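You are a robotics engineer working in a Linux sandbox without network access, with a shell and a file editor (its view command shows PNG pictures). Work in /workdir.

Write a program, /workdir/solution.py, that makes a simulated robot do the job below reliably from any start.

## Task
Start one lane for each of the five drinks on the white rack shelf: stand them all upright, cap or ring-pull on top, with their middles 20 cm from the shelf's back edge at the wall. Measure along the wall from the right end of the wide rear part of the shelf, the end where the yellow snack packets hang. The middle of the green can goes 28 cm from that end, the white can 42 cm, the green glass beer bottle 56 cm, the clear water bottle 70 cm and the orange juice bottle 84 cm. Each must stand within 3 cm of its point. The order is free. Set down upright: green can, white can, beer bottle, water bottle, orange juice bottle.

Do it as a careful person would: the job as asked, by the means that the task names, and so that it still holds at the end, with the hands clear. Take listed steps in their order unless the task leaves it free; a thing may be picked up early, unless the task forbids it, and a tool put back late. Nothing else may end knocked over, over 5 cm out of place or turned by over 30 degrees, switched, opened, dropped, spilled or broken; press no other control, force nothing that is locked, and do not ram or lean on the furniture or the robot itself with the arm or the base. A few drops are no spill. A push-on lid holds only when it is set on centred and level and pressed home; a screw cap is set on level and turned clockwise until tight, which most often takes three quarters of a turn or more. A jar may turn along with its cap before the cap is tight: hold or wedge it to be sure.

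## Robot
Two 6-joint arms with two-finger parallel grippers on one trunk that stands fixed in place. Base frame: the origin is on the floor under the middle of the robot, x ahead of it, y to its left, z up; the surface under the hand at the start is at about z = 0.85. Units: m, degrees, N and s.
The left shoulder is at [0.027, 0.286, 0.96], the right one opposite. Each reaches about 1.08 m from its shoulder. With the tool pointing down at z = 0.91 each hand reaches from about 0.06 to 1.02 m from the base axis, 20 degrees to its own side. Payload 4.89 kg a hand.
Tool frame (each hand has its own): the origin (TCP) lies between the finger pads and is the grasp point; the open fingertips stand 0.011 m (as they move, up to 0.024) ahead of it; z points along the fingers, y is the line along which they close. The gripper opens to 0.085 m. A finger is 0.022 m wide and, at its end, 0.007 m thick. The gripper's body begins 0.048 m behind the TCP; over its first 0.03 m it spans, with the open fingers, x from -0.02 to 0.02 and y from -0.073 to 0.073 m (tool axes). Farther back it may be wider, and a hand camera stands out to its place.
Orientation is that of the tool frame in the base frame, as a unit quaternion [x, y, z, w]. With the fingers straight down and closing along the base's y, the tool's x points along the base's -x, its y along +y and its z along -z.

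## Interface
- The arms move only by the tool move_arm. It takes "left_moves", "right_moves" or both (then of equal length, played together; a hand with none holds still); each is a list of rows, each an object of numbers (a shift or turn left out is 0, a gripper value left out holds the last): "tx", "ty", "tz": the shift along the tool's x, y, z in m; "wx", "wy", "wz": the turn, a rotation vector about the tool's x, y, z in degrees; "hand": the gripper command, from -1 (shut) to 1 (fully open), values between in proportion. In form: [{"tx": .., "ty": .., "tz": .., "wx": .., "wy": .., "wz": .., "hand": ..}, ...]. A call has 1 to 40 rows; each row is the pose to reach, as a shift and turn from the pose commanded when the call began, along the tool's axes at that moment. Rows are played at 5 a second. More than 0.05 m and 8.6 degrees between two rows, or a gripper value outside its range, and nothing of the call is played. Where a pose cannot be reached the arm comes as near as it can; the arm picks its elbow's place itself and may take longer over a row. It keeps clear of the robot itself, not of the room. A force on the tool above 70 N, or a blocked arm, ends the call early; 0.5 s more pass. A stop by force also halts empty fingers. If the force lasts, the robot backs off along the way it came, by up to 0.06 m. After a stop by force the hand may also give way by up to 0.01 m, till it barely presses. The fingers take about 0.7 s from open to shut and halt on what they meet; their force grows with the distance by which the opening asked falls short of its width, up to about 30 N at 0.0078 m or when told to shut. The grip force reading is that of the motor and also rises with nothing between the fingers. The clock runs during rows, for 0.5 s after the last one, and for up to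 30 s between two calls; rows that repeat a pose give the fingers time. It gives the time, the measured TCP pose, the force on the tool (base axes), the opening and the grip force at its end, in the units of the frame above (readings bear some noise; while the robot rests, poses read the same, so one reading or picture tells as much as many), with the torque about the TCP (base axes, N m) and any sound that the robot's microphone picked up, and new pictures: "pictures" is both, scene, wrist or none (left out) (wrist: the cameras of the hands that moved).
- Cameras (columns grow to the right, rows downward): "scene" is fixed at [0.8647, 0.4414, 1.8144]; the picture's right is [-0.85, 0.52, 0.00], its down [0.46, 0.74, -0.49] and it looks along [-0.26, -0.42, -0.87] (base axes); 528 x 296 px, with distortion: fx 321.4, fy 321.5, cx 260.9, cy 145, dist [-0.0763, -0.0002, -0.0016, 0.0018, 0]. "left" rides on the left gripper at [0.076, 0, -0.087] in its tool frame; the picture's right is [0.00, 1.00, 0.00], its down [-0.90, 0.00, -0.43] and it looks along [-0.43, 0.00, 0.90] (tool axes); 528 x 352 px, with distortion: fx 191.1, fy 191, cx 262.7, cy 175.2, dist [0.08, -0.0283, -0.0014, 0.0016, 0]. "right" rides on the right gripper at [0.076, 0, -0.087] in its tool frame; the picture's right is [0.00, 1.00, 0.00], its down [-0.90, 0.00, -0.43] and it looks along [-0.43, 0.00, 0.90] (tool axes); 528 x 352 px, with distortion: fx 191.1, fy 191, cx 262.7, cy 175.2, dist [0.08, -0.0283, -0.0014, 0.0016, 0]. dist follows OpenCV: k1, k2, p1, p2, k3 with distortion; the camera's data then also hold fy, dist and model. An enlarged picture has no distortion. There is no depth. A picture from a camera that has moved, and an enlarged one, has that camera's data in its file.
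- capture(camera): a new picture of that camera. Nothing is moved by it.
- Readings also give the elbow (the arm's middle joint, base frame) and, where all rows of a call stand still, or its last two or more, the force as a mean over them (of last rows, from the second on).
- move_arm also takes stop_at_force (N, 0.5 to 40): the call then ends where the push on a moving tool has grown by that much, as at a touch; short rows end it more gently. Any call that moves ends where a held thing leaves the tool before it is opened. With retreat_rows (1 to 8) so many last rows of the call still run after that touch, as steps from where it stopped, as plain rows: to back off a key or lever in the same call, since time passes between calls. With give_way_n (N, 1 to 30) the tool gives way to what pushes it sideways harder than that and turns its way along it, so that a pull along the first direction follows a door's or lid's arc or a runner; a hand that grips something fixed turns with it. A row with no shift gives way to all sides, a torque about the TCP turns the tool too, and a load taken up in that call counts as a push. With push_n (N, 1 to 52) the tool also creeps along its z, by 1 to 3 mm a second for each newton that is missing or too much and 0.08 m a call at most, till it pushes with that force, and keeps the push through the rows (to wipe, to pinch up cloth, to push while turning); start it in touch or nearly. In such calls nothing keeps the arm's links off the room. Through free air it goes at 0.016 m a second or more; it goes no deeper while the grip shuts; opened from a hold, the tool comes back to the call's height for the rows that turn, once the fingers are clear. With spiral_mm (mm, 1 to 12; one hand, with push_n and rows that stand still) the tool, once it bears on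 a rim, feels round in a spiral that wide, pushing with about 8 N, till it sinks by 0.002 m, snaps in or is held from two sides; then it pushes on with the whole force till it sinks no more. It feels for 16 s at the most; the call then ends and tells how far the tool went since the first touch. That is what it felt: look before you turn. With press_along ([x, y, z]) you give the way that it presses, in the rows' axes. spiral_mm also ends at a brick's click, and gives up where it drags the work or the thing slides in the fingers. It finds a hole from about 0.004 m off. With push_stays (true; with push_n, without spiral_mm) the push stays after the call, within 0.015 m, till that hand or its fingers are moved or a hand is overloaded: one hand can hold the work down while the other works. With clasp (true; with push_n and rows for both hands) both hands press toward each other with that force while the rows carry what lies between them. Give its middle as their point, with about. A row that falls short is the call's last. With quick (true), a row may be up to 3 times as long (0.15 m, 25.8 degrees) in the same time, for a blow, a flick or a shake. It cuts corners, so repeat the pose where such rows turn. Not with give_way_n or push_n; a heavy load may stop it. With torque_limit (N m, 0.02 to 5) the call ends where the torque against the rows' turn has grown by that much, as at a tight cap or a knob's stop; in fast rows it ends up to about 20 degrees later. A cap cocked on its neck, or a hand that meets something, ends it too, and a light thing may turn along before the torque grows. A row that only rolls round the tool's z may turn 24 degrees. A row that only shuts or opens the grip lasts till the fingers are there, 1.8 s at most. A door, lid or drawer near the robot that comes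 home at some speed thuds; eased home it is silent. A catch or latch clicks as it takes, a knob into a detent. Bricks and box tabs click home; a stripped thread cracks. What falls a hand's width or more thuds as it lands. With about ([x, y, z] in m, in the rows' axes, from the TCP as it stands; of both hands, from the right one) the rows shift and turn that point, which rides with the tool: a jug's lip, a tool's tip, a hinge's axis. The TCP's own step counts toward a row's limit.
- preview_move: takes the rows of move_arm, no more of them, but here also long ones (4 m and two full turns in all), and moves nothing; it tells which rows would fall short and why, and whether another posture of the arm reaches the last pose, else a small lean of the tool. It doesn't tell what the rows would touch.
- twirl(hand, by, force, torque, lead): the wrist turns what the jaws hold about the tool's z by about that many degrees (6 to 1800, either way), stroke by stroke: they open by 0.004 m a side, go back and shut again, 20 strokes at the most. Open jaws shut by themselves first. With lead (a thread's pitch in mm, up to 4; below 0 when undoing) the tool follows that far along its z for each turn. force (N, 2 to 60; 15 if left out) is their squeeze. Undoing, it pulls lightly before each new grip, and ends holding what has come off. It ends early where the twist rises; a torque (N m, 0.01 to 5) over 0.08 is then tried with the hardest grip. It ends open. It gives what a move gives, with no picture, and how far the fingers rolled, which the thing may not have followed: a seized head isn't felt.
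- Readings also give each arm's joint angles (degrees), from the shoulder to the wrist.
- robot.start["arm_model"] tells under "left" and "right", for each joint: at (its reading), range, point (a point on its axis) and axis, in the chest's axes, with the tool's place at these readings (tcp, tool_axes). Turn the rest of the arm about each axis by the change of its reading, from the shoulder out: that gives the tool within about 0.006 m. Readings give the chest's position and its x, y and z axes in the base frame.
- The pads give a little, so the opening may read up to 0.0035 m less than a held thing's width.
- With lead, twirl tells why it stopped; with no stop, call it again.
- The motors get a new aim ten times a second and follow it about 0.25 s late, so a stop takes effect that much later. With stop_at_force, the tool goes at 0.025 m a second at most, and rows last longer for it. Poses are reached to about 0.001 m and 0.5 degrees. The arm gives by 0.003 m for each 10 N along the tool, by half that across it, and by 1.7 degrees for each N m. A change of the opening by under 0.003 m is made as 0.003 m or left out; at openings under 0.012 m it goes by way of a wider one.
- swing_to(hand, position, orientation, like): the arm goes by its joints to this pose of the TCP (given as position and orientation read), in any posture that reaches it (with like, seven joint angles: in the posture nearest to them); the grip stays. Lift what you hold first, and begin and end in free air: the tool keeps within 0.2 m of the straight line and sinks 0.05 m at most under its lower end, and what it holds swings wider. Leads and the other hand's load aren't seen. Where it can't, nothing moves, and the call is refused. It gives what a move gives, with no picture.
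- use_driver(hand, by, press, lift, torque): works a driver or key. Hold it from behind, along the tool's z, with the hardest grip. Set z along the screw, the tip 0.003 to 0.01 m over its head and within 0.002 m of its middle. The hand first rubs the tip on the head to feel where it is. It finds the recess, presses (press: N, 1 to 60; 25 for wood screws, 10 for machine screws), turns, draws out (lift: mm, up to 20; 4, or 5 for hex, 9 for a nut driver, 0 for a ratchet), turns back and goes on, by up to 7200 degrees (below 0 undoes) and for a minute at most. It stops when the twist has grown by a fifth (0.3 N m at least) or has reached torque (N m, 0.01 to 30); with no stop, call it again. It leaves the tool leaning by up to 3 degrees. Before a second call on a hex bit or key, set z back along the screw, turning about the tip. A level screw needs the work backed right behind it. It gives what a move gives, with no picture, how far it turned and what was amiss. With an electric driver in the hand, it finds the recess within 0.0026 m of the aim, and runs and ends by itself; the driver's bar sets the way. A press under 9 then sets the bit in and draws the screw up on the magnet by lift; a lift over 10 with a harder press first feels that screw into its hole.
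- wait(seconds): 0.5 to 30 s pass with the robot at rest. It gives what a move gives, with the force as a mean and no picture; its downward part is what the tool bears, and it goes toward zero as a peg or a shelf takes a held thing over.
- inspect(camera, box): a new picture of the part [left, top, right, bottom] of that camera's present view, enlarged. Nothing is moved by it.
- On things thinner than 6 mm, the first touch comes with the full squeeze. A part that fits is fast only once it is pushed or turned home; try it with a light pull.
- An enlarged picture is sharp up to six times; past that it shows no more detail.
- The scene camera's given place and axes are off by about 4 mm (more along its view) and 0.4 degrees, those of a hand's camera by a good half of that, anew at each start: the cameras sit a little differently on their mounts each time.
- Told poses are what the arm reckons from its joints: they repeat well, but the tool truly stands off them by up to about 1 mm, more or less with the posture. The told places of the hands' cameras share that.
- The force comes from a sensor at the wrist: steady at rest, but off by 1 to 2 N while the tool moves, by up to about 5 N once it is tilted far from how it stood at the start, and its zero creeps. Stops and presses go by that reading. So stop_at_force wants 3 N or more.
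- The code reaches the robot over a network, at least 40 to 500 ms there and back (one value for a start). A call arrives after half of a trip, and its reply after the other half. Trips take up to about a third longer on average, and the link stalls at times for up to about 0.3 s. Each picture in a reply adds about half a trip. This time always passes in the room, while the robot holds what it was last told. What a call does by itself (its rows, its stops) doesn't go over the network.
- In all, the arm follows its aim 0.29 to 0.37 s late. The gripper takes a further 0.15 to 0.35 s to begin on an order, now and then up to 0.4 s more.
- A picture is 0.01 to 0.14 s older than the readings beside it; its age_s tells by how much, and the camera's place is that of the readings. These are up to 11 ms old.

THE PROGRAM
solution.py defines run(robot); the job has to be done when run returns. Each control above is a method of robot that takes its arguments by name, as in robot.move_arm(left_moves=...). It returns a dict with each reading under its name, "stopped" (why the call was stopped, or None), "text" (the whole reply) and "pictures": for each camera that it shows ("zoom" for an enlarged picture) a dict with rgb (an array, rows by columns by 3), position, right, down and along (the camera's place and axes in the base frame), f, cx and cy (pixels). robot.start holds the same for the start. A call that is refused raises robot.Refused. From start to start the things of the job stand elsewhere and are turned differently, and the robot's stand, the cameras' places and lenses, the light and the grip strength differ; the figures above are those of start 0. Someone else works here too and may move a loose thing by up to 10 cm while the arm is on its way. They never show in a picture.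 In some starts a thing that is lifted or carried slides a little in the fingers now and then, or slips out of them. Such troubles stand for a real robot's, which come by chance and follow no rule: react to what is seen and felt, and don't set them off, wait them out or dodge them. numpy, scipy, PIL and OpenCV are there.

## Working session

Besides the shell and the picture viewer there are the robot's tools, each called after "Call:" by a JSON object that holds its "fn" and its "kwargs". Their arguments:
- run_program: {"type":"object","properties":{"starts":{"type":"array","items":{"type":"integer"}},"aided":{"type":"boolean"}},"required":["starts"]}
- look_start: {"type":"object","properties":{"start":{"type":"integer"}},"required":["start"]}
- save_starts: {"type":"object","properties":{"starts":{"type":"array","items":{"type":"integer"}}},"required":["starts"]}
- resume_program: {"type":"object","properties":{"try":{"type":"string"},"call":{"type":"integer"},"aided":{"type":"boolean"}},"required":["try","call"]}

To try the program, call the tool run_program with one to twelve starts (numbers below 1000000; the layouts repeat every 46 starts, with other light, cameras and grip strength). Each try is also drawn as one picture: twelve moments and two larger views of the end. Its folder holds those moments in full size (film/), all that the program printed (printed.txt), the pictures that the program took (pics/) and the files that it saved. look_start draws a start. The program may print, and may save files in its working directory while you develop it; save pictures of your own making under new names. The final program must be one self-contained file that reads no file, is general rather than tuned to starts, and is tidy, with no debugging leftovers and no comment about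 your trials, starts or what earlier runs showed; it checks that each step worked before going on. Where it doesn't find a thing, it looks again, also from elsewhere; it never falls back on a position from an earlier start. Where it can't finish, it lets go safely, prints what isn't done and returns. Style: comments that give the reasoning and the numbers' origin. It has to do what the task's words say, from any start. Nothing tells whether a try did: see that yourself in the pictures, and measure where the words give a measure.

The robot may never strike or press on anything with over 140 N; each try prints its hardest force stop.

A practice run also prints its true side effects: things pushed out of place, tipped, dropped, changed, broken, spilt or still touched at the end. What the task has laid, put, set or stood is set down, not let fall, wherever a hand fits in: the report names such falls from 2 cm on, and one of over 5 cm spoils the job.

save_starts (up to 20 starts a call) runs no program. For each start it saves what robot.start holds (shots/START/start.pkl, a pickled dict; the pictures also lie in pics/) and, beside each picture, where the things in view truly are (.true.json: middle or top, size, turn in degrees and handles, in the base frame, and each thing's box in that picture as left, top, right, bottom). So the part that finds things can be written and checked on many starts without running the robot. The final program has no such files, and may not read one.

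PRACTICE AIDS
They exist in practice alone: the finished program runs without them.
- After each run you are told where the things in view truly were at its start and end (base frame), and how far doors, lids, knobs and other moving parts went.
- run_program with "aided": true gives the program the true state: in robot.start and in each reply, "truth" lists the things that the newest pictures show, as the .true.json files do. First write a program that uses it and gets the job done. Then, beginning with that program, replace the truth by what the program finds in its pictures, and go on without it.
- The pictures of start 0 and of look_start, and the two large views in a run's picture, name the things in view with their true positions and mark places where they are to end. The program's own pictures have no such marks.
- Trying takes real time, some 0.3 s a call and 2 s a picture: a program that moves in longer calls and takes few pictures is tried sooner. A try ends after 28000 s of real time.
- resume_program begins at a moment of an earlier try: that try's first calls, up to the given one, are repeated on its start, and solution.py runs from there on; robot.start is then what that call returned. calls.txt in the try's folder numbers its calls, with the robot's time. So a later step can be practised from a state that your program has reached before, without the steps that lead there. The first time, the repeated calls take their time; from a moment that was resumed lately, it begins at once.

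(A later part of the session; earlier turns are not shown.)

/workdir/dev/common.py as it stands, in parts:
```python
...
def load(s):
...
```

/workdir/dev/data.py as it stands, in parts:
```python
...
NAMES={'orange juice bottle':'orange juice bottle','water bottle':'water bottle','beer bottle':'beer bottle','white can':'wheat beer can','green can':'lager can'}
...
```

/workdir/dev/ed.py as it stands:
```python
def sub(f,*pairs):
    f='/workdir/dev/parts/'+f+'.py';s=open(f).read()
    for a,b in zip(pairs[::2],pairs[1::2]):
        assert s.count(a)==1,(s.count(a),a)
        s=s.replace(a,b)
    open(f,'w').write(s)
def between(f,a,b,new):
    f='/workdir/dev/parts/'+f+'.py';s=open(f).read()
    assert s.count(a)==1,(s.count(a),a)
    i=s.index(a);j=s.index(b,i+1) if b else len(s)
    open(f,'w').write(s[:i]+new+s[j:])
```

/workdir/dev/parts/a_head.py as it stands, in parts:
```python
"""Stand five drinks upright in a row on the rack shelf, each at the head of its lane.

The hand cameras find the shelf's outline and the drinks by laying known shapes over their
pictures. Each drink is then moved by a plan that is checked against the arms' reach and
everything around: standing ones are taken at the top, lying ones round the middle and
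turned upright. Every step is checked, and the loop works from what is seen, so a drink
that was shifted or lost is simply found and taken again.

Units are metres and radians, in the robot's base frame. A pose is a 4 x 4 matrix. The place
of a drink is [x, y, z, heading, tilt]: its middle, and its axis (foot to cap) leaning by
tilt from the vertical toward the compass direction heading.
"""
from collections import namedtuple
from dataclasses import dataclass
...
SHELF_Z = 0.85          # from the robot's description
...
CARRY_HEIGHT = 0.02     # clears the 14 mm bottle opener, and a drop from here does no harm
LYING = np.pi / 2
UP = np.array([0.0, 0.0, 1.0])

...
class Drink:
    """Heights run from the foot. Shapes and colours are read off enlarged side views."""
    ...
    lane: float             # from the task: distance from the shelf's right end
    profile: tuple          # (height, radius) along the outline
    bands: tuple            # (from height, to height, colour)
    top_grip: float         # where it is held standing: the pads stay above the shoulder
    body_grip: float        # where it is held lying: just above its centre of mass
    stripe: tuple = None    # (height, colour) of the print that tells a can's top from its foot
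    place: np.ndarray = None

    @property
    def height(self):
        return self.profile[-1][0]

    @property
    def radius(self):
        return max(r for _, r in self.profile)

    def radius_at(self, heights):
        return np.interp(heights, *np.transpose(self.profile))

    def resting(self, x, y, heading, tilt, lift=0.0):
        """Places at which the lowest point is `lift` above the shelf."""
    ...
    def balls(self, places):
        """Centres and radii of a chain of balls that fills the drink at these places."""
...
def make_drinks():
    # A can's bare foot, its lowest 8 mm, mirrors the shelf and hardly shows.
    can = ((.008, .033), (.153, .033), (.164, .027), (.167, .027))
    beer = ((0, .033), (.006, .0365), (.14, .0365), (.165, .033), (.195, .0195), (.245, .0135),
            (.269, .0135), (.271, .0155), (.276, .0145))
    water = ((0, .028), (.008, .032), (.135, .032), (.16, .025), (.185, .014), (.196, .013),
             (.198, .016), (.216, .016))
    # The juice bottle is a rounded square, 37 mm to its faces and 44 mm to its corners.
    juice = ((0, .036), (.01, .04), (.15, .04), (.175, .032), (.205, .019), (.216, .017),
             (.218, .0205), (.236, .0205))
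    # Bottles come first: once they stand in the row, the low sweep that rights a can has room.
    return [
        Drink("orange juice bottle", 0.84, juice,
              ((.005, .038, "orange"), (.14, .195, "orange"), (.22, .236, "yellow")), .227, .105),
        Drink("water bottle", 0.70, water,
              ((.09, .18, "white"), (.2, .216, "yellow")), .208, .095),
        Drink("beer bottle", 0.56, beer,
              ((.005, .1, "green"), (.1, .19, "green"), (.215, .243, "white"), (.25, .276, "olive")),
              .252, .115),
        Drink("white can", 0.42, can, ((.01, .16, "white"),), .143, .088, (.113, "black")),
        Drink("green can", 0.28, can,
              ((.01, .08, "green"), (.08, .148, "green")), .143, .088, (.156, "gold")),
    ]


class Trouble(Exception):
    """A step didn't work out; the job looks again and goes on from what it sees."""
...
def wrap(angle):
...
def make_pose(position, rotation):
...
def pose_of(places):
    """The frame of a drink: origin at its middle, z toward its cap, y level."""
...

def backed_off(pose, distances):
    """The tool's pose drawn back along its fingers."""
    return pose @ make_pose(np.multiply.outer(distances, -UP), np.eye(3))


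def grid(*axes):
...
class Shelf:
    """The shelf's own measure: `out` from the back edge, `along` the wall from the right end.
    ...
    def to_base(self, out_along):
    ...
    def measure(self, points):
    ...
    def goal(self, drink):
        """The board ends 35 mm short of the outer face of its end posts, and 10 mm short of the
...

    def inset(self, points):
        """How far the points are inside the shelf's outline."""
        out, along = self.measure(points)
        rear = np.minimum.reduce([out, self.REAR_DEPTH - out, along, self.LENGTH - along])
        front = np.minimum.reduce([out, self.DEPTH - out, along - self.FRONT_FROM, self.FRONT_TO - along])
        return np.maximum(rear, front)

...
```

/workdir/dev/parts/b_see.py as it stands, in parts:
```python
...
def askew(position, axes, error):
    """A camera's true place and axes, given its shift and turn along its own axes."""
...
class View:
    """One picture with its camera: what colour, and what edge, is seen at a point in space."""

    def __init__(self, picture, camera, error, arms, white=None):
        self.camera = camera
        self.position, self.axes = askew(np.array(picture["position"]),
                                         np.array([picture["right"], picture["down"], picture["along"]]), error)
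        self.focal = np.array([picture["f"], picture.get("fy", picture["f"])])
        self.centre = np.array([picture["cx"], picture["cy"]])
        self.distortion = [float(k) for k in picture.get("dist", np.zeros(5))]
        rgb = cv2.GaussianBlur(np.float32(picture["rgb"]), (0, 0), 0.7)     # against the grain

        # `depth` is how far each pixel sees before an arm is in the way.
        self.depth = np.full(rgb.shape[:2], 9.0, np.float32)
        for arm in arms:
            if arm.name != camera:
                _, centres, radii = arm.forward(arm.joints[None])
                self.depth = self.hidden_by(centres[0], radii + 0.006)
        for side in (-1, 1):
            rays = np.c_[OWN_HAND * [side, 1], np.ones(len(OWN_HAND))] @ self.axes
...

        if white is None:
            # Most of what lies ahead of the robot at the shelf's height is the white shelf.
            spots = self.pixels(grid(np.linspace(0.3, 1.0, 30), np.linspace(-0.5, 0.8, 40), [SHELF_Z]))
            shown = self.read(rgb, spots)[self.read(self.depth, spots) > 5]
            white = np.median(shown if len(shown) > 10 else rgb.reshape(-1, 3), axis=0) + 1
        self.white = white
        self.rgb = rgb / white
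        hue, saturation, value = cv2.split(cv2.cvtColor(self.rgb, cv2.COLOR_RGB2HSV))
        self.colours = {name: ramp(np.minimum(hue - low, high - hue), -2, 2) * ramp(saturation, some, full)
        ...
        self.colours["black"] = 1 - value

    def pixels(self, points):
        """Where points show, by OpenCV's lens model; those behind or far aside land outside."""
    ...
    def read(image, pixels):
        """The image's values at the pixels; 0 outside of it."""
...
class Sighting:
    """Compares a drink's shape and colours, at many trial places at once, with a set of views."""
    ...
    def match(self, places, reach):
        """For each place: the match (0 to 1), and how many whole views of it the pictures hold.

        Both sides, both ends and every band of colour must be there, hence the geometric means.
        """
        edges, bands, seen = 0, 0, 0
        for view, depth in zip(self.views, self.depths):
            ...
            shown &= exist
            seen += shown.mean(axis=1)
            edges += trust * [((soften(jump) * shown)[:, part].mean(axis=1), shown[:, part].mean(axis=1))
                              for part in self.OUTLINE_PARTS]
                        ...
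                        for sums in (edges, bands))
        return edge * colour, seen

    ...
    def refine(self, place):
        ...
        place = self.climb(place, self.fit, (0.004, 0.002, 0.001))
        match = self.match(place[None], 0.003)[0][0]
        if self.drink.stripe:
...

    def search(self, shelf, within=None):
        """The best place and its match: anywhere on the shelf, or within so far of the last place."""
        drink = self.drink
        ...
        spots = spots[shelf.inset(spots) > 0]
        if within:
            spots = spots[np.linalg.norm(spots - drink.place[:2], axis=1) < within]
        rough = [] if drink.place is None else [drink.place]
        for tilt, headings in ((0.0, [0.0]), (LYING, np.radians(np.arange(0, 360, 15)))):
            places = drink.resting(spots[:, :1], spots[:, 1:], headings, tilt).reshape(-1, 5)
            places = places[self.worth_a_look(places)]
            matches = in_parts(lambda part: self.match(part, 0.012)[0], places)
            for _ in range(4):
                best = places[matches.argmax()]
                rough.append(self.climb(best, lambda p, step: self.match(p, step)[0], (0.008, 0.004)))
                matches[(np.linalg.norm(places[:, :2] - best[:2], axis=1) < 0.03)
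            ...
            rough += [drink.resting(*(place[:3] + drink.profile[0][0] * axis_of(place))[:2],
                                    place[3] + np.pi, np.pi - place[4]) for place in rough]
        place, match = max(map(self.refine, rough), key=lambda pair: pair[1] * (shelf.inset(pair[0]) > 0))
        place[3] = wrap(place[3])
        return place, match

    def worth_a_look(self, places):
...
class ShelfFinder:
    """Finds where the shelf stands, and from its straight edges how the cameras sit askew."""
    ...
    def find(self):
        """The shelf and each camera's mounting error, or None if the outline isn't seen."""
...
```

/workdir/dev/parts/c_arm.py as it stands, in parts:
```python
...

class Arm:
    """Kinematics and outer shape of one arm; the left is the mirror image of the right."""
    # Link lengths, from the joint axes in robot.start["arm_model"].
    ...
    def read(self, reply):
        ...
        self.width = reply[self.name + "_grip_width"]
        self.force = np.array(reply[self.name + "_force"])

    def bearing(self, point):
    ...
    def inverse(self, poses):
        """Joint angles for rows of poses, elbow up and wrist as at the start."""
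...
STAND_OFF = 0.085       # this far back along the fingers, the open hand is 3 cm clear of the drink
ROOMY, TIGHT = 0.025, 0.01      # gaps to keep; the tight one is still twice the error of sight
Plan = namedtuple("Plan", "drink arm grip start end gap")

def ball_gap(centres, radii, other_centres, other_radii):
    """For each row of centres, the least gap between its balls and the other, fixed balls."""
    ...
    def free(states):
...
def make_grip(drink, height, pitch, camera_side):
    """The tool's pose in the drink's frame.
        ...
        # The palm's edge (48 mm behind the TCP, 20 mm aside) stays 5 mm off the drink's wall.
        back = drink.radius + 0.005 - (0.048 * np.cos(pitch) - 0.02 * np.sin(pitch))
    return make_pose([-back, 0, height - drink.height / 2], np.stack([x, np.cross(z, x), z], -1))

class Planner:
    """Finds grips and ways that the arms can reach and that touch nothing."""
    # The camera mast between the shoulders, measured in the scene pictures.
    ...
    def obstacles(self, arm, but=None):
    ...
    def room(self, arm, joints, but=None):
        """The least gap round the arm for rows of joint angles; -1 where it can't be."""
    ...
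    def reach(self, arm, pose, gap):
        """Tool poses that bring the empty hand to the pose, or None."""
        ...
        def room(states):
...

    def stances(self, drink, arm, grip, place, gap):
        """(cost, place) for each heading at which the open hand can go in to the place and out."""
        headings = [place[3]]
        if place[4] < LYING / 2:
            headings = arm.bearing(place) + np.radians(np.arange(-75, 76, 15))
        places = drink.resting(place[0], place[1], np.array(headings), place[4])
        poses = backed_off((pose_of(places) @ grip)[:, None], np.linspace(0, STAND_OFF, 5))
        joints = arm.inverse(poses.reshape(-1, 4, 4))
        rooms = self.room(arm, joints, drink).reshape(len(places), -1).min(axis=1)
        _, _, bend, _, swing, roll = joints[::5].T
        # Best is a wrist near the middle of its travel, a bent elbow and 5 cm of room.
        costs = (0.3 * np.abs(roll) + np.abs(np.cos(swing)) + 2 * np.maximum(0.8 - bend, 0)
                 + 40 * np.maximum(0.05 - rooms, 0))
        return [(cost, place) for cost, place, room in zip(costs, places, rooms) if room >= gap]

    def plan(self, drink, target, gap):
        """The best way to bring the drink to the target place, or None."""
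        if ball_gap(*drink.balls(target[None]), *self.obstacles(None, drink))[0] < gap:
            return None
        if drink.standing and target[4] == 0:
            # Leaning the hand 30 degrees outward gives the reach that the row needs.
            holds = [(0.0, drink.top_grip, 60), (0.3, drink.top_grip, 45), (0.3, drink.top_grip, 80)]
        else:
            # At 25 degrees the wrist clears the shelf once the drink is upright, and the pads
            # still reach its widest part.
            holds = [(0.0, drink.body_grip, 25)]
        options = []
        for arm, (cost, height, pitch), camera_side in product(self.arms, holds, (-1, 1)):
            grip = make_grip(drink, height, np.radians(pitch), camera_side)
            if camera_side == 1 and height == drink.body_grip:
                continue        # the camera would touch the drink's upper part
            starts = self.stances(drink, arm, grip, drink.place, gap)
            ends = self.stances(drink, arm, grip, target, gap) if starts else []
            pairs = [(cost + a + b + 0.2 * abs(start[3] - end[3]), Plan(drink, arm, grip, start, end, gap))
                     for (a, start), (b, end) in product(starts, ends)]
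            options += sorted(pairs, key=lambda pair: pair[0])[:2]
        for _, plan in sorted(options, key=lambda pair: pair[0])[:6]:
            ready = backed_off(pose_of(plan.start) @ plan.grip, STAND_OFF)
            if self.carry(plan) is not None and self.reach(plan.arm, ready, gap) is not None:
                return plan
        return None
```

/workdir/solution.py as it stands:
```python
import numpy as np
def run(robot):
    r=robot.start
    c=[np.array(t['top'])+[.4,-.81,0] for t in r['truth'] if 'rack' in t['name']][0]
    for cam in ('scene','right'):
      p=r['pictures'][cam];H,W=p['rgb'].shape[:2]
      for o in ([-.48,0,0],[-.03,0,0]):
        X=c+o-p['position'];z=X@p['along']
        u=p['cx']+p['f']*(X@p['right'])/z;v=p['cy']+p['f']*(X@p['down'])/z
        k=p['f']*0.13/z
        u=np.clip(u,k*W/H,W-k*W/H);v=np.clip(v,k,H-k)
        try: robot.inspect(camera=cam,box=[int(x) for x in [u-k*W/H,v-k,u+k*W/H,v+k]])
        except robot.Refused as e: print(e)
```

```bash
cd /workdir/dev && cat > e1.py <<'E'
from ed import *
between('a_head','"""Stand five','from collections','''"""Stand five drinks upright in a row on the rack shelf, each at the head of its lane.

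The hand cameras find the shelf's outline and the drinks by laying known shapes over their
pictures. A lying drink is taken round the middle and stood up on the open part of the shelf;
a standing one is taken at the top, where it hangs straight by itself, and carried low to its
lane. Each move is planned against the arms' reach and everything around, and after each the
whole shelf is surveyed anew, so a drink that was shifted or lost is found and taken again.

Units are metres and radians, in the robot's base frame. A pose is a 4 x 4 matrix. The place
of a drink is [x, y, z, heading, tilt]: its middle, and its axis (foot to cap) leaning by
tilt from the vertical toward the compass direction heading.
"""
''')
sub('a_head','LYING = np.pi / 2\n','UPRIGHT, LYING, UPSIDE_DOWN = 0.0, np.pi / 2, np.pi\n',
'''        Drink("white can", 0.42, can, ((.01, .16, "white"),), .143, .088, (.113, "black")),
''','',
''' .143, .088, (.156, "gold")),
''',''' .141, .088, (.156, "gold")),
        Drink("white can", 0.42, can, ((.01, .16, "white"),), .141, .088, (.113, "black")),
''',
'''def backed_off(''','''def shifted(pose, shifts):
    return make_pose(pose[:3, 3] + shifts, pose[:3, :3])


def backed_off(''',
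'''    def inset(self''','''    def in_lane(self, drink):
        """The limits are what the 3 cm leave round that aim, less the few mm that sight is off."""
        if drink.place is None or drink.place[4] != UPRIGHT:
            return False
        return np.linalg.norm(self.axes @ (drink.place[:2] - self.goal(drink)) / [0.015, 0.008]) <= 1

    def open_spots(self):
        """Points in front of the row, well away from the shelf's edges and the rack's ends."""
        return self.to_base(grid(np.arange(0.36, 0.61, 0.06), np.arange(0.3, 1.2, 0.06)))

    def inset(self''')
sub('b_see',
'''    def __init__(self, picture, camera, error, arms, white=None):
        self.camera = camera
        self.position, self.axes = askew(np.array(picture["position"]),
                                         np.array([picture["right"], picture["down"], picture["along"]]), error)
''','''    def __init__(self, picture, camera, mounting, arms):
        self.camera = camera
        axes = np.array([picture["right"], picture["down"], picture["along"]])
        self.position, self.axes = askew(np.array(picture["position"]), axes, mounting)
''',
'''        if white is None:
            # Most of what lies ahead of the robot at the shelf's height is the white shelf.
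            spots = self.pixels(grid(np.linspace(0.3, 1.0, 30), np.linspace(-0.5, 0.8, 40), [SHELF_Z]))
            shown = self.read(rgb, spots)[self.read(self.depth, spots) > 5]
            white = np.median(shown if len(shown) > 10 else rgb.reshape(-1, 3), axis=0) + 1
        self.white = white
        self.rgb = rgb / white
''','''        # Most of what lies ahead of the robot at the shelf's height is the shelf: that is white.
        spots = self.pixels(grid(np.linspace(0.3, 1.0, 30), np.linspace(-0.5, 0.8, 40), [SHELF_Z]))
        shown = self.read(rgb, spots)[self.read(self.depth, spots) > 5]
        self.rgb = rgb / (np.median(shown if len(shown) > 10 else rgb.reshape(-1, 3), axis=0) + 1)
''',
'''        if within:
            spots = spots[np.linalg.norm(spots - drink.place[:2], axis=1) < within]
        rough = [] if drink.place is None else [drink.place]
        for tilt, headings in ((0.0, [0.0]), (LYING, np.radians(np.arange(0, 360, 15)))):
''','''        tilts = UPRIGHT, LYING
        if within:
            spots, tilts = spots[np.linalg.norm(spots - drink.place[:2], axis=1) < within], drink.place[4:]
        rough = [] if drink.place is None else [drink.place]
        for tilt in tilts:
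            headings = np.radians(np.arange(0, 360, 15) if tilt == LYING else [0])
''',
'''"""The best place and its match: anywhere on the shelf, or within so far of the last place."""''',
'''"""The best place and its match: anywhere on the shelf, or shifted by less than `within`."""''',
'place[3] + np.pi, np.pi - place[4])','place[3] + np.pi, UPSIDE_DOWN - place[4])',
'''        place, match = max(map(self.refine, rough), key=lambda pair: pair[1] * (shelf.inset(pair[0]) > 0))
        place[3] = wrap(place[3])
        return place, match
''','''        return max(map(self.refine, rough), key=lambda pair: pair[1] * (shelf.inset(pair[0]) > 0))
''',
'''        """For each place: the match (0 to 1), and how many whole views of it the pictures hold.
''','''        """How well the drink matches the pictures at each place, from 0 to 1.
''','edges, bands, seen = 0, 0, 0','edges = bands = 0','            seen += shown.mean(axis=1)\n','',
'return edge * colour, seen','return edge * colour','0.003)[0][0]','0.003)[0]','self.match(part, 0.012)[0]','self.match(part, 0.012)',
'lambda p, step: self.match(p, step)[0]','self.match')
sub('c_arm','0.02 * np.sin(pitch))','0.02 * abs(np.sin(pitch)))',
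'''        self.force = np.array(reply[self.name + "_force"])
''','''
    @property
    def holding(self):
        return SHUT < self.width < OPEN
''','''class Arm:
''','''SHUT, OPEN = 0.01, 0.083        # with nothing between them the fingers read 0 or 0.085


class Arm:
''')
between('c_arm','    def stances(',None,'''    def stances(self, drink, arm, grip, place, gap):
        """(cost, place) for each heading at which the open hand can go in to the place and out."""
        bearing = arm.bearing(place)
        turns = np.radians(np.arange(-165, 166, 15))
        if place is drink.place and place[4] == LYING:
            turns = wrap(place[3:4] - bearing)
        places = drink.resting(place[0], place[1], bearing + turns, place[4])
        poses = backed_off((pose_of(places) @ grip)[:, None], np.linspace(0, STAND_OFF, 5))
        joints = arm.inverse(poses.reshape(-1, 4, 4))
        rooms = self.room(arm, joints, drink).reshape(len(places), -1).min(axis=1)
        _, _, bend, _, swing, roll = joints[::5].T
        # Best is a wrist near the middle of its travel, a bent elbow and 5 cm of room.
        costs = (0.3 * np.abs(roll) + np.abs(np.cos(swing)) + 2 * np.maximum(0.8 - bend, 0)
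                 + 40 * np.maximum(0.05 - rooms, 0))
        return [(cost, place) for cost, place, room in zip(costs, places, rooms) if room >= gap]

    def plan(self, drink, spot, tilt, gap):
        """The best way to bring the drink to rest at the spot with this tilt, or None."""
        target = drink.resting(*spot, 0.0, tilt)
        if ball_gap(*drink.balls(target[None]), *self.obstacles(None, drink))[0] < gap:
            return None
        options = []
        for arm, (cost, grip) in product(self.arms, grips(drink, tilt)):
            starts = self.stances(drink, arm, grip, drink.place, gap)
            ends = self.stances(drink, arm, grip, target, gap) if starts else []
            pairs = [(cost + a + b + 0.2 * abs(start[3] - end[3]), Plan(drink, arm, grip, start, end, gap))
                     for (a, start), (b, end) in product(starts, ends)]
            options += sorted(pairs, key=lambda pair: pair[0])[:2]
        for _, plan in sorted(options, key=lambda pair: pair[0])[:6]:
            ready = backed_off(pose_of(plan.start) @ plan.grip, STAND_OFF)
            if self.carry(plan) is not None and self.reach(plan.arm, ready, gap) is not None:
                return plan
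        return None

    def step_forward(self, drink, gap):
        """A plan that takes an upright drink to its lane, or gives another a quarter turn nearby."""
        if drink.place[4] == UPRIGHT:
            return self.plan(drink, self.shelf.goal(drink), UPRIGHT, gap)
        spots = sorted(self.shelf.open_spots(), key=lambda spot: np.linalg.norm(spot - drink.place[:2]))
        return first(self.plan(drink, spot, drink.place[4] - LYING, gap) for spot in spots[:24:3])

    def step_aside(self, drink):
        """A plan that takes the drink, as it stands or lies, far from the others."""
        spots = self.shelf.open_spots()
        spots = spots[np.argsort(-cdist(spots, self.obstacles(None, drink)[0][:, :2]).min(axis=1))]
        return first(self.plan(drink, spot, drink.place[4], TIGHT) for spot in spots[::6])

''')
sub('c_arm','''class Planner:
''','''def grips(drink, tilt):
    """(cost, grip) for the ways to hold the drink while it goes from its present tilt to this one."""
    tilts = {drink.place[4], tilt}
    if tilts == {UPRIGHT}:
        # Leaning the hand 30 degrees outward gives the reach that the row needs.
        holds = [(cost, drink.top_grip, pitch, side)
                 for cost, pitch in ((0.0, 60), (0.3, 45), (0.3, 80)) for side in (-1, 1)]
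    else:
        # Slanting down by 25 degrees, the wrist clears the shelf while the drink stands, and the
        # pads still reach its widest part. The camera keeps to the side that is away from it.
        holds = [(0.0, drink.body_grip, pitch, side)
                 for pitch, side, unfit in ((25, -1, UPSIDE_DOWN), (-25, 1, UPRIGHT)) if unfit not in tilts]
    return [(cost, make_grip(drink, height, np.radians(pitch), side)) for cost, height, pitch, side in holds]


class Planner:
''','''def ball_gap(''','''def first(plans):
    return next(filter(None, plans), None)


def ball_gap(''')
E
python3 e1.py; cat > parts/d_job.py <<'E'

# ---------------------------------------------------------------- moving

# Speeds as (m/s, degrees/s). The last is slow enough for a touch to stay under about 25 N,
# although the arm stops a third of a second late.
TRAVEL, CAREFUL, FEELING = (0.2, 40), (0.08, 28), (0.012, 10)


class Driver:
    """Turns lists of poses into calls to the robot, and checks that the hand arrives."""

    def __init__(self, robot, arms):
        self.robot, self.arms = robot, arms

    def send(self, arm, poses, hand=None, **options):
        """One call of move_arm; returns why it was stopped, or None."""
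        steps = np.linalg.inv(arm.pose) @ poses
        numbers = np.c_[steps[:, :3, 3], Rotation.from_matrix(steps[:, :3, :3]).as_rotvec(degrees=True)]
        rows = [dict(zip(("tx", "ty", "tz", "wx", "wy", "wz"), row)) for row in numbers.tolist()]
        if hand is not None:
            rows[0]["hand"] = hand
        try:
            reply = self.robot.move_arm(**{arm.name + "_moves": rows}, **options)
        except self.robot.Refused as refusal:
            raise Trouble(f"a move was refused: {refusal}") from refusal
        for each in self.arms:
            each.read(reply)
        return reply["stopped"]

    def fingers(self, arm, hand):
        self.send(arm, np.array([arm.pose, arm.pose]), hand)

    def follow(self, arm, poses, speed, **options):
        """Moves through the poses at an even pace; returns why it was stopped, or None."""
        poses = np.concatenate([[arm.pose], poses])
        points, turns = poses[:, :3, 3], Rotation.from_matrix(poses[:, :3, :3])
        seconds = np.maximum(np.linalg.norm(np.diff(points, axis=0), axis=1) / speed[0],
                             np.degrees((turns[:-1].inv() * turns[1:]).magnitude()) / speed[1])
        rows = np.r_[0, np.cumsum(5 * seconds + 1e-6)]
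        # A call holds 40 rows; five are kept for easing in and out and for settling.
        cuts = np.linspace(0, rows[-1], int(rows[-1] / 35) + 2)
        for begin, end in zip(cuts, cuts[1:]):
            count = np.arange(1, int(end - begin) + 5)
            pace = np.minimum(np.minimum(count, count[::-1]), 3)
            at = np.minimum(begin + (end - begin) * np.r_[np.cumsum(pace) / pace.sum(), 1], end)
            part = make_pose(np.transpose([np.interp(at, rows, column) for column in points.T]),
                             Slerp(rows, turns)(at).as_matrix())
            stopped = self.send(arm, part, **options)
            if stopped:
                return stopped
            # Poses are normally reached to 1 mm.
            if np.linalg.norm(arm.pose[:3, 3] - part[-1, :3, 3]) > 0.006:
                return f"the {arm.name} hand fell short"
        return None

    def go(self, arm, poses, speed, **options):
        """Like follow, for moves that must get through."""
        stopped = "there is no free way" if poses is None else self.follow(arm, poses, speed, **options)
        if stopped:
            raise Trouble(stopped)


# ---------------------------------------------------------------- the job

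# Where the hands look from, as x, y, z and a forward lean in degrees: over the row, over the
# front of the shelf, and drawn back, where one hand watches while the other works. All lie
# more than 15 cm above the tallest bottle.
LOOKOUTS = ({"left": (.66, .25, 1.30, 8), "right": (.66, -.20, 1.30, 8)},
            {"left": (.42, .32, 1.33, 0), "right": (.42, -.20, 1.33, 0)},
            {"left": (.38, .36, 1.40, 16), "right": (.38, -.28, 1.40, 16)})
# After a setback they look from elsewhere: shifted to the left, and turned by so many degrees.
ELSEWHERE = ((0.0, 0), (0.09, 20), (0.04, -20))
FINGERS_DOWN = np.diag([-1.0, 1.0, -1.0])
FOUND = 0.4             # a drink in plain view matches 0.5 to 0.7, chance likenesses up to 0.35
MOST_MOVES, MOST_SETBACKS = 30, 12      # ten moves do the job even if all five drinks lie


class Job:
    def __init__(self, robot):
        self.robot = robot
        self.arms = [Arm(name, robot.start) for name in ("left", "right")]
        self.driver = Driver(robot, self.arms)
        self.drinks = make_drinks()
        self.mountings = {arm.name: np.zeros(6) for arm in self.arms}
        self.shelf = self.planner = None
        self.set_aside = set()
        self.setbacks = 0

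    def setback(self, why):
        print(f"Looking again: {why}.")
        self.setbacks += 1

    def look(self):
        return [View(self.robot.capture(camera=name)["pictures"][name], name, mounting, self.arms)
                for name, mounting in self.mountings.items()]

    def look_around(self):
        shift, turn = ELSEWHERE[self.setbacks % len(ELSEWHERE)]
        views = []
        for lookout in LOOKOUTS:
            # The lower hand has just been at work, and may be where the other one is going.
            for arm in sorted(self.arms, key=lambda arm: arm.pose[2, 3]):
                x, y, z, lean = lookout[arm.name]
                facing = Rotation.from_euler("ZY", [turn, -lean], degrees=True).as_matrix()
                pose = make_pose([x, y + shift, z], facing @ FINGERS_DOWN)
                if self.planner:
                    way = self.planner.reach(arm, pose, ROOMY)
                else:
                    way = [shifted(arm.pose, max(1.28 - arm.pose[2, 3], 0) * UP), pose]
                self.driver.go(arm, way, TRAVEL)
            views += self.look()
        return views

    def find_shelf(self, views):
        found = ShelfFinder(views).find()
        if found is None:
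            raise Trouble("the shelf's outline wasn't found")
        self.shelf, self.mountings = found
        self.planner = Planner(self.arms, self.drinks, self.shelf)
        for view in views:
            view.position, view.axes = askew(view.position, view.axes, self.mountings[view.camera])

    def survey(self):
        """Finds all the drinks anew. One that stays hidden may show once others are moved."""
        for _ in ELSEWHERE:
            views = self.look_around()
            if self.shelf is None:
                self.find_shelf(views)
            for drink in self.drinks:
                place, match = Sighting(drink, views, self.drinks).search(self.shelf)
                drink.place = place if match >= FOUND else None
            missing = [drink.name for drink in self.drinks if drink.place is None]
            if not missing:
                return
            self.setback("no sight of the " + " or the ".join(missing))

    def look_after(self, drinks):
        """A new (place, match) for each of these drinks, none of which may have been moved."""
        views, sightings = self.look(), {}
        for drink in drinks:
            # Someone may have shifted it by 10 cm; sight alone errs by up to 2 cm from afar.
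            place, match = Sighting(drink, views, self.drinks).search(self.shelf, within=0.13)
            apart = np.linalg.norm(drink.balls(place)[0] - drink.balls(drink.place)[0], axis=1).max()
            if match >= FOUND and apart > 0.025:
                drink.place = place
                raise Trouble(f"the {drink.name} has been moved")
            sightings[drink] = place, match
        return sightings

    def take(self, plan):
        """Grips the drink, aiming anew from close by; returns the way to carry it."""
        drink, arm = plan.drink, plan.arm
        ready = backed_off(pose_of(plan.start) @ plan.grip, STAND_OFF)
        self.driver.go(arm, self.planner.reach(arm, ready, plan.gap), TRAVEL)
        place, match = self.look_after([each for each in self.drinks if each.place is not None])[drink]
        if match < FOUND:
            raise Trouble(f"the {drink.name} isn't in front of the hand")
        place[3] = plan.start[3] + (wrap(place[3] - plan.start[3]) if place[4] == LYING else 0)
        drink.place = place
        way = self.planner.carry(plan._replace(start=place))
        if way is None:
            raise Trouble(f"there is no free way for the {drink.name}")
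        approach = backed_off(pose_of(place) @ plan.grip, np.array([STAND_OFF, 0]))
        self.driver.go(arm, approach, CAREFUL, stop_at_force=8)
        self.look_after([drink])
        self.driver.fingers(arm, -1)
        # The pads also cover a cap's rim, or meet the flat sides of the square bottle.
        if abs(arm.width - 2 * drink.radius_at(drink.height / 2 + plan.grip[2, 3])) > 0.01:
            raise Trouble(f"the fingers closed to {arm.width:.3f} m, which isn't the {drink.name}")
        return way

    def carry(self, plan, way):
        drink, arm = plan.drink, plan.arm
        stopped = self.driver.follow(arm, way[:1], CAREFUL) or self.driver.follow(arm, way, CAREFUL)
        if not arm.holding:
            drink.place = None
            raise Trouble(f"the {drink.name} slipped out of the fingers")
        if stopped:
            # Back to where it came from: there it is known to rest safely.
            reached = np.linalg.norm(way - arm.pose, axis=(1, 2)).argmin()
            self.driver.follow(arm, way[reached::-1], CAREFUL)
            raise Trouble(stopped)
        drink.place = plan.end

    def let_go(self, arm, drink):
        """Sets down by feel whatever the hand holds, opens it and draws it clear."""
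        if arm.holding:
            # The drink may have slid in the fingers, so only the touch tells where its foot is.
            if not self.driver.follow(arm, [shifted(arm.pose, -0.075 * UP)], FEELING, stop_at_force=5):
                print(f"The {drink.name} wasn't felt to touch the shelf.")
            # After a touch the arm eases off until it bears the weight again.
            self.driver.follow(arm, [shifted(arm.pose, -0.001 * UP)], FEELING)
            self.driver.fingers(arm, 1)
        # Back along the fingers, which sweeps no new room, then up; each as far as it is free.
        for direction in (-arm.pose[:3, 2], UP):
            poses = shifted(arm.pose, np.linspace(0, STAND_OFF, 10)[:, None] * direction)
            rooms = np.minimum.accumulate(self.planner.room(arm, arm.inverse(poses), drink))
            self.driver.follow(arm, poses[rooms >= min(rooms[0], 0)], CAREFUL)
        # Fingers that shut on nothing open only now, lest they push over what stands beside them.
        if arm.width < OPEN:
            self.driver.fingers(arm, 1)

    def put_last(self, drink):
        self.drinks.sort(key=lambda each: each is drink)

    def choose(self):
        """The next move. If no drink can get on, one makes room: if need be, one from the row."""
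        found = [drink for drink in self.drinks if drink.place is not None]
        waiting = [drink for drink in found if not self.shelf.in_lane(drink)]
        plan = first(self.planner.step_forward(drink, gap) for gap in (ROOMY, TIGHT) for drink in waiting)
        if plan:
            return plan
        # A hand's length is as far as one drink can be in the way of taking another.
        near = [drink for drink in found if drink not in waiting
                and any(np.linalg.norm(drink.place[:2] - other.place[:2]) < 0.2 for other in waiting)]
        plan = first(self.planner.step_aside(drink) for drink in waiting + near if drink not in self.set_aside)
        if not plan:
            raise Trouble("none of the remaining drinks can be moved")
        self.set_aside.add(plan.drink)
        self.put_last(plan.drink)
        return plan

    def move(self, plan):
        try:
            self.carry(plan, self.take(plan))
        except Trouble:
            self.put_last(plan.drink)
            raise
        finally:
            self.let_go(plan.arm, plan.drink)

    def undone(self):
        return [drink.name for drink in self.drinks if not (self.shelf and self.shelf.in_lane(drink))]

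    def run(self):
        for _ in range(MOST_MOVES):
            try:
                self.survey()
                if not self.undone():
                    print("All five drinks stand upright at the heads of their lanes.")
                    return
                self.move(self.choose())
            except Trouble as trouble:
                self.setback(trouble)
            if self.setbacks > MOST_SETBACKS:
                break
        print("Giving up. Not in its lane: " + (", ".join(self.undone()) or "none, but the last move is unchecked"))


def run(robot):
    Job(robot).run()
E
cat > parts/z_debug.py <<'E'


# ---- development only
import json,builtins,time
def log(*a):
    with open('log.txt','a') as f: builtins.print(*a,file=f)
def print(*a): log('PRINT',*a);builtins.print(*a)
NM={'orange juice bottle':'orange juice bottle','water bottle':'water bottle','beer bottle':'beer bottle','white can':'wheat beer can','green can':'lager can'}
TR={}
class Rec:
    def __init__(s,r): s.r=r;s.n=0;s.start=r.start;s.Refused=r.Refused
    def __getattr__(s,k):
        def f(**a):
            s.n+=1;o=getattr(s.r,k)(**a)
            for t in o.get('truth') or []: TR[t['name']]=t
            if k=='move_arm':
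                h='left' if 'left_moves' in a else 'right'
                if o['stopped'] or o[h+'_grip_width']<.083: log('  ',s.n,'t',o['time_s'],h,o[h+'_position'],'w',o[h+'_grip_width'],'F',o[h+'_force'],(o['stopped'] or '')[:80])
            with open('rec.jsonl','a') as g: g.write(json.dumps(dict(n=s.n,call=k,cam=a.get('camera'),**{k:v for k,v in o.items() if k not in('pictures','text')}))+'\n')
            return o
        return f
_search=Sighting.search
def search(self,shelf,within=None):
    p,m=_search(self,shelf,within);t=TR.get(NM[self.drink.name])
    e=f"err {1000*(p[0]-t['centre'][0]):.0f} {1000*(p[1]-t['centre'][1]):.0f} truetilt {t['tilt']}" if t else ''
    log('   NEAR' if within else ' SURVEY',self.drink.name[:5],f'm {m:.2f} at {p[0]:.3f} {p[1]:.3f} h {np.degrees(wrap(p[3])):.0f} tilt {np.degrees(p[4]):.0f}',e)
    return p,m
Sighting.search=search
_move=Job.move
def move(self,p):
    log('MOVE',self.robot.n,p.drink.name,p.arm.name,'pitch',np.degrees(np.arcsin(-p.grip[2,2])).round(),'gap',p.gap,p.start.round(3),p.end.round(3),'cpu',round(time.process_time()))
    _move(self,p)
Job.move=move
def run(robot):
    j=Job(Rec(robot));j.run()
    t=TR.get('white rack worktop')
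    if t: log('SHELF',(1000*(j.shelf.to_base([[.2,.28],[.2,.84]])-(np.array(t['top'][:2])+[.39,-.775]+[[-.2,.28],[-.2,.84]]))).ravel().round(1))
E
cat > mk.sh <<'E'
#!/bin/sh
cd /workdir/dev/parts; cat a_head.py b_see.py c_arm.py d_job.py "$@" > /workdir/solution.py; python3 -c "import ast;ast.parse(open('/workdir/solution.py').read())"
E
chmod +x mk.sh; ./mk.sh z_debug.py
cat > t_kin.py <<'E'
from data import *
import time,sys
from multiprocessing import Pool
exec(''.join(open(f'parts/{n}.py').read() for n in('a_head','b_see','c_arm','d_job')))
class R: pass
def setup(s):
    st,T,c=load(s);r=R();r.start=st;j=Job(r)
    for a in j.arms:
        x,y,z,l=LOOKOUTS[-1][a.name]
        a.joints=a.inverse(make_pose([x,y,z],Rotation.from_euler('Y',-l,degrees=True).as_matrix()@FINGERS_DOWN)[None])[0]
    j.shelf=Shelf(c[0],c[1],0);j.planner=Planner(j.arms,j.drinks,j.shelf)
    for d in j.drinks:
        t=T[NAMES[d.name]];d.place=d.resting(*t['centre'][:2],np.radians(128),LYING*(t['tilt']>45))
    return j
def solve(j):
    t0=time.time();out=[]
    while j.undone() and len(out)<30:
        try: p=j.choose()
        except Trouble: out.append('STUCK '+str([(d.name,j.shelf.measure(d.place).round(2),np.degrees(d.place[3:]).round()) for d in j.drinks if d.name in j.undone()]));break
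        w=j.planner.carry(p);L=np.linalg.norm(np.diff(w[:,:2,3],axis=0),axis=1).sum()-np.linalg.norm(p.start[:2]-p.end[:2])
        out.append(f'{p.drink.name[:2]} {p.arm.name[0]}{"" if p.gap==ROOMY else " TIGHT"} a{np.degrees(np.arcsin(-p.grip[2,2])):.0f} {np.degrees(p.start[3]):.0f}>{np.degrees(p.end[3]):.0f}'+(f' L+{L:.2f}' if L>.02 else '')+(f' d{np.linalg.norm(p.start[:2]-p.end[:2]):.2f}' if p.start[4] else ''))
        p.drink.place=p.end
    return f'{time.time()-t0:.1f} '+' | '.join(out)
def one(s): return f'{s} '+solve(setup(s))
if __name__=='__main__':
    for o in Pool(2).imap(one,range(20)): print(o)
E
export OMP_NUM_THREADS=1; python3 t_kin.py
```

```text
0 1.1 or l a60 -9>-0 | wa l a60 -27>5 | be r a60 20>20 L+0.12 | gr r a25 128>6 L+0.03 d0.23 | gr r a60 6>1 L+0.02 | wh r a25 128>15 d0.03 | wh r a60 15>11
1 0.7 or l a60 -3>-0 | wa l a80 -12>-11 | be l a60 -20>-20 | gr r a25 128>-9 L+0.02 d0.23 | gr r a60 6>1 L+0.02 | wh r a25 128>16 d0.03 | wh r a80 16>41
2 0.7 or l a60 1>-4 | wa l a60 -30>-14 | be r a60 20>17 L+0.05 | gr r a25 128>-15 L+0.02 d0.23 | gr r a60 0>-3 L+0.03 | wh r a25 128>12 d0.03 | wh r a60 12>8
3 0.6 or l a60 13>-4 | be l a60 -16>-23 | wa l a60 -14>-14 | gr r a25 128>-15 L+0.02 d0.23 | gr r a60 0>-3 L+0.03 | wh r a25 128>12 d0.03 | wh r a60 12>8
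4 0.7 or l a80 19>-0 | wa r a60 60>29 | be l a60 -4>-20 L+0.03 | gr r a25 128>-9 L+0.02 d0.23 | gr r a60 6>1 L+0.02 | wh r a25 128>16 d0.03 | wh r a80 16>41
5 0.6 or l a80 6>-0 | wa l a60 12>4 | be l a60 -24>-20 | gr r a25 128>-9 L+0.02 d0.23 | gr r a60 6>1 L+0.02 | wh r a25 128>16 d0.03 | wh r a80 16>41
6 0.7 or l a80 36>4 | wa r a45 40>32 | be l a60 8>-17 L+0.02 | gr l a25 128>-43 L+0.02 d0.23 | gr r a60 12>-10 L+0.02 | wh r a25 128>20 d0.03 | wh r a80 20>45
7 0.5 or l a60 8>4 | be l a60 -7>-17 | wa l a60 40>8 | gr l a25 128>-43 L+0.02 d0.23 | gr r a60 12>-10 L+0.02 | wh r a25 128>20 d0.03 | wh r a80 20>45
8 0.6 or l a60 -19>-0 | be l a60 -14>-19 | wa l a60 16>5 | gr r a25 128>6 L+0.03 d0.23 | gr r a60 6>1 L+0.02 | wh r a25 128>15 d0.03 | wh r a60 15>11
9 0.7 or l a60 10>-4 | wa r a60 35>26 | be r a60 27>17 L+0.02 | gr r a25 128>-15 L+0.02 d0.23 | gr r a60 0>-3 L+0.03 | wh r a25 128>12 d0.03 | wh r a60 12>8
10 0.7 or l a80 13>-0 | wa l a60 -22>-10 L+0.14 | be l a60 -16>-19 | gr r a25 128>6 L+0.03 d0.23 | gr r a60 6>1 L+0.02 | wh r a25 128>15 d0.03 | wh r a60 15>11
11 0.6 or l a60 9>-0 | wa r a60 38>29 | be l a60 -0>-20 | gr r a25 128>-9 L+0.02 d0.23 | gr r a60 6>1 L+0.02 | wh r a25 128>16 d0.03 | wh r a80 16>41
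12 0.9 or l a60 -11>-0 L+0.18 | wa r a60 38>29 | be r a60 32>21 L+0.02 | gr r a25 128>-9 L+0.02 d0.23 | gr r a60 6>1 L+0.02 | wh r a25 128>16 d0.03 | wh r a80 16>41
13 0.6 or l a60 -8>-26 | be l a60 -5>-16 | wa l a60 6>-6 | gr r a25 128>11 L+0.07 d0.23 | gr r a60 11>-11 L+0.02 | wh r a25 128>19 d0.03 | wh r a80 19>44
14 0.6 or l a60 5>-0 | be r a60 26>21 | wa l a60 -45>-11 | gr r a25 128>-9 L+0.02 d0.23 | gr r a60 6>1 L+0.02 | wh r a25 128>16 d0.03 | wh r a80 16>41
15 1.2 or l a60 -9>-0 | wa l a60 5>19 L+0.26 | be l a60 -10>-20 | gr r a25 128>-9 L+0.02 d0.23 | gr r a60 6>1 L+0.02 | wh r a25 128>16 d0.03 | wh r a80 16>41
16 1.3 or l a60 7>-4 | wa l a60 -1>-14 L+0.03 | be l a60 -21>-23 | gr r a25 128>-15 L+0.02 d0.23 | gr r a60 0>-3 L+0.03 | wh r a25 128>12 d0.03 | wh r a60 12>8
17 0.6 or l a80 3>-4 | wa r a60 38>26 | be l a60 -9>-23 L+0.02 | gr r a25 128>-15 L+0.02 d0.23 | gr r a60 0>-3 L+0.03 | wh r a25 128>12 d0.03 | wh r a60 12>8
18 0.6 or l a60 -24>-0 | wa l a60 16>-11 | be l a60 -20>-20 | gr r a25 128>-9 L+0.02 d0.23 | gr r a60 6>1 L+0.02 | wh r a25 128>16 d0.03 | wh r a80 16>41
19 0.7 or l a80 10>-15 | wa r a45 49>43 L+0.05 | be l a60 -5>-19 L+0.02 | gr r a25 128>6 L+0.03 d0.23 | gr r a60 6>1 L+0.02 | wh r a25 128>15 d0.03 | wh r a60 15>11
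```

```bash
cd /workdir/dev && cat > e1.py <<'E'
from ed import *
sub('a_head','''        Drink("white can", 0.42, can, ((.01, .16, "white"),), .141, .088, (.113, "black")),
''','','''        Drink("green can"''','''        Drink("white can", 0.42, can, ((.01, .16, "white"),), .141, .088, (.113, "black")),
        Drink("green can"''')
sub('c_arm','spots[:24:3]','spots[:20]')
E
python3 e1.py; export OMP_NUM_THREADS=1; python3 t_kin.py | awk -F'|' '{print substr($1,1,7),$4,$5,$6,$7}' | head -14; python3 -c "
from t_kin import *
j=setup(0)
for d in j.drinks: print(d.name,j.shelf.measure(d.place))"; ./mk.sh z_debug.py
```

```text
0 1.0 o  wh r a25 128>15 d0.03   wh r a60 15>26   gr r a25 128>5 L+0.06 d0.15   gr r a60 5>1
1 0.7 o  wh r a25 128>16 d0.03   wh r a60 16>26   gr r a25 128>5 L+0.06 d0.15   gr r a60 5>1
2 0.7 o  wh r a25 128>12 d0.03   wh r a60 12>23   gr r a25 128>0 L+0.04 d0.15   gr r a60 0>-3
3 0.6 o  wh r a25 128>12 d0.03   wh r a60 12>23   gr r a25 128>0 L+0.04 d0.15   gr r a60 0>-3
4 0.8 o  wh r a25 128>16 d0.03   wh r a60 16>26   gr r a25 128>5 L+0.06 d0.15   gr r a60 5>1
5 0.6 o  wh r a25 128>16 d0.03   wh r a60 16>26   gr r a25 128>5 L+0.06 d0.15   gr r a60 5>1
6 0.7 o  wh r a25 128>20 d0.03   wh r a60 20>30   gr r a25 128>10 L+0.06 d0.15   gr r a60 10>5
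7 0.6 o  wh r a25 128>20 d0.03   wh r a60 20>30   gr r a25 128>10 L+0.06 d0.15   gr r a60 10>5
8 0.6 o  wh r a25 128>15 d0.03   wh r a60 15>26   gr r a25 128>5 L+0.06 d0.15   gr r a60 5>1
9 0.6 o  wh r a25 128>12 d0.03   wh r a60 12>23   gr r a25 128>0 L+0.04 d0.15   gr r a60 0>-3
10 0.7   wh r a25 128>15 d0.03   wh r a60 15>26   gr r a25 128>5 L+0.06 d0.15   gr r a60 5>1
11 0.6   wh r a25 128>16 d0.03   wh r a60 16>26   gr r a25 128>5 L+0.06 d0.15   gr r a60 5>1
12 0.9   wh r a25 128>16 d0.03   wh r a60 16>26   gr r a25 128>5 L+0.06 d0.15   gr r a60 5>1
13 0.5   wh r a25 128>19 d0.03   wh r a60 19>29   gr r a25 128>9 L+0.06 d0.15   gr r a60 9>4
orange juice bottle [0.539 0.748]
water bottle [0.73  0.671]
beer bottle [0.551 0.413]
white can [0.337 0.408]
green can [0.295 0.17 ]
```

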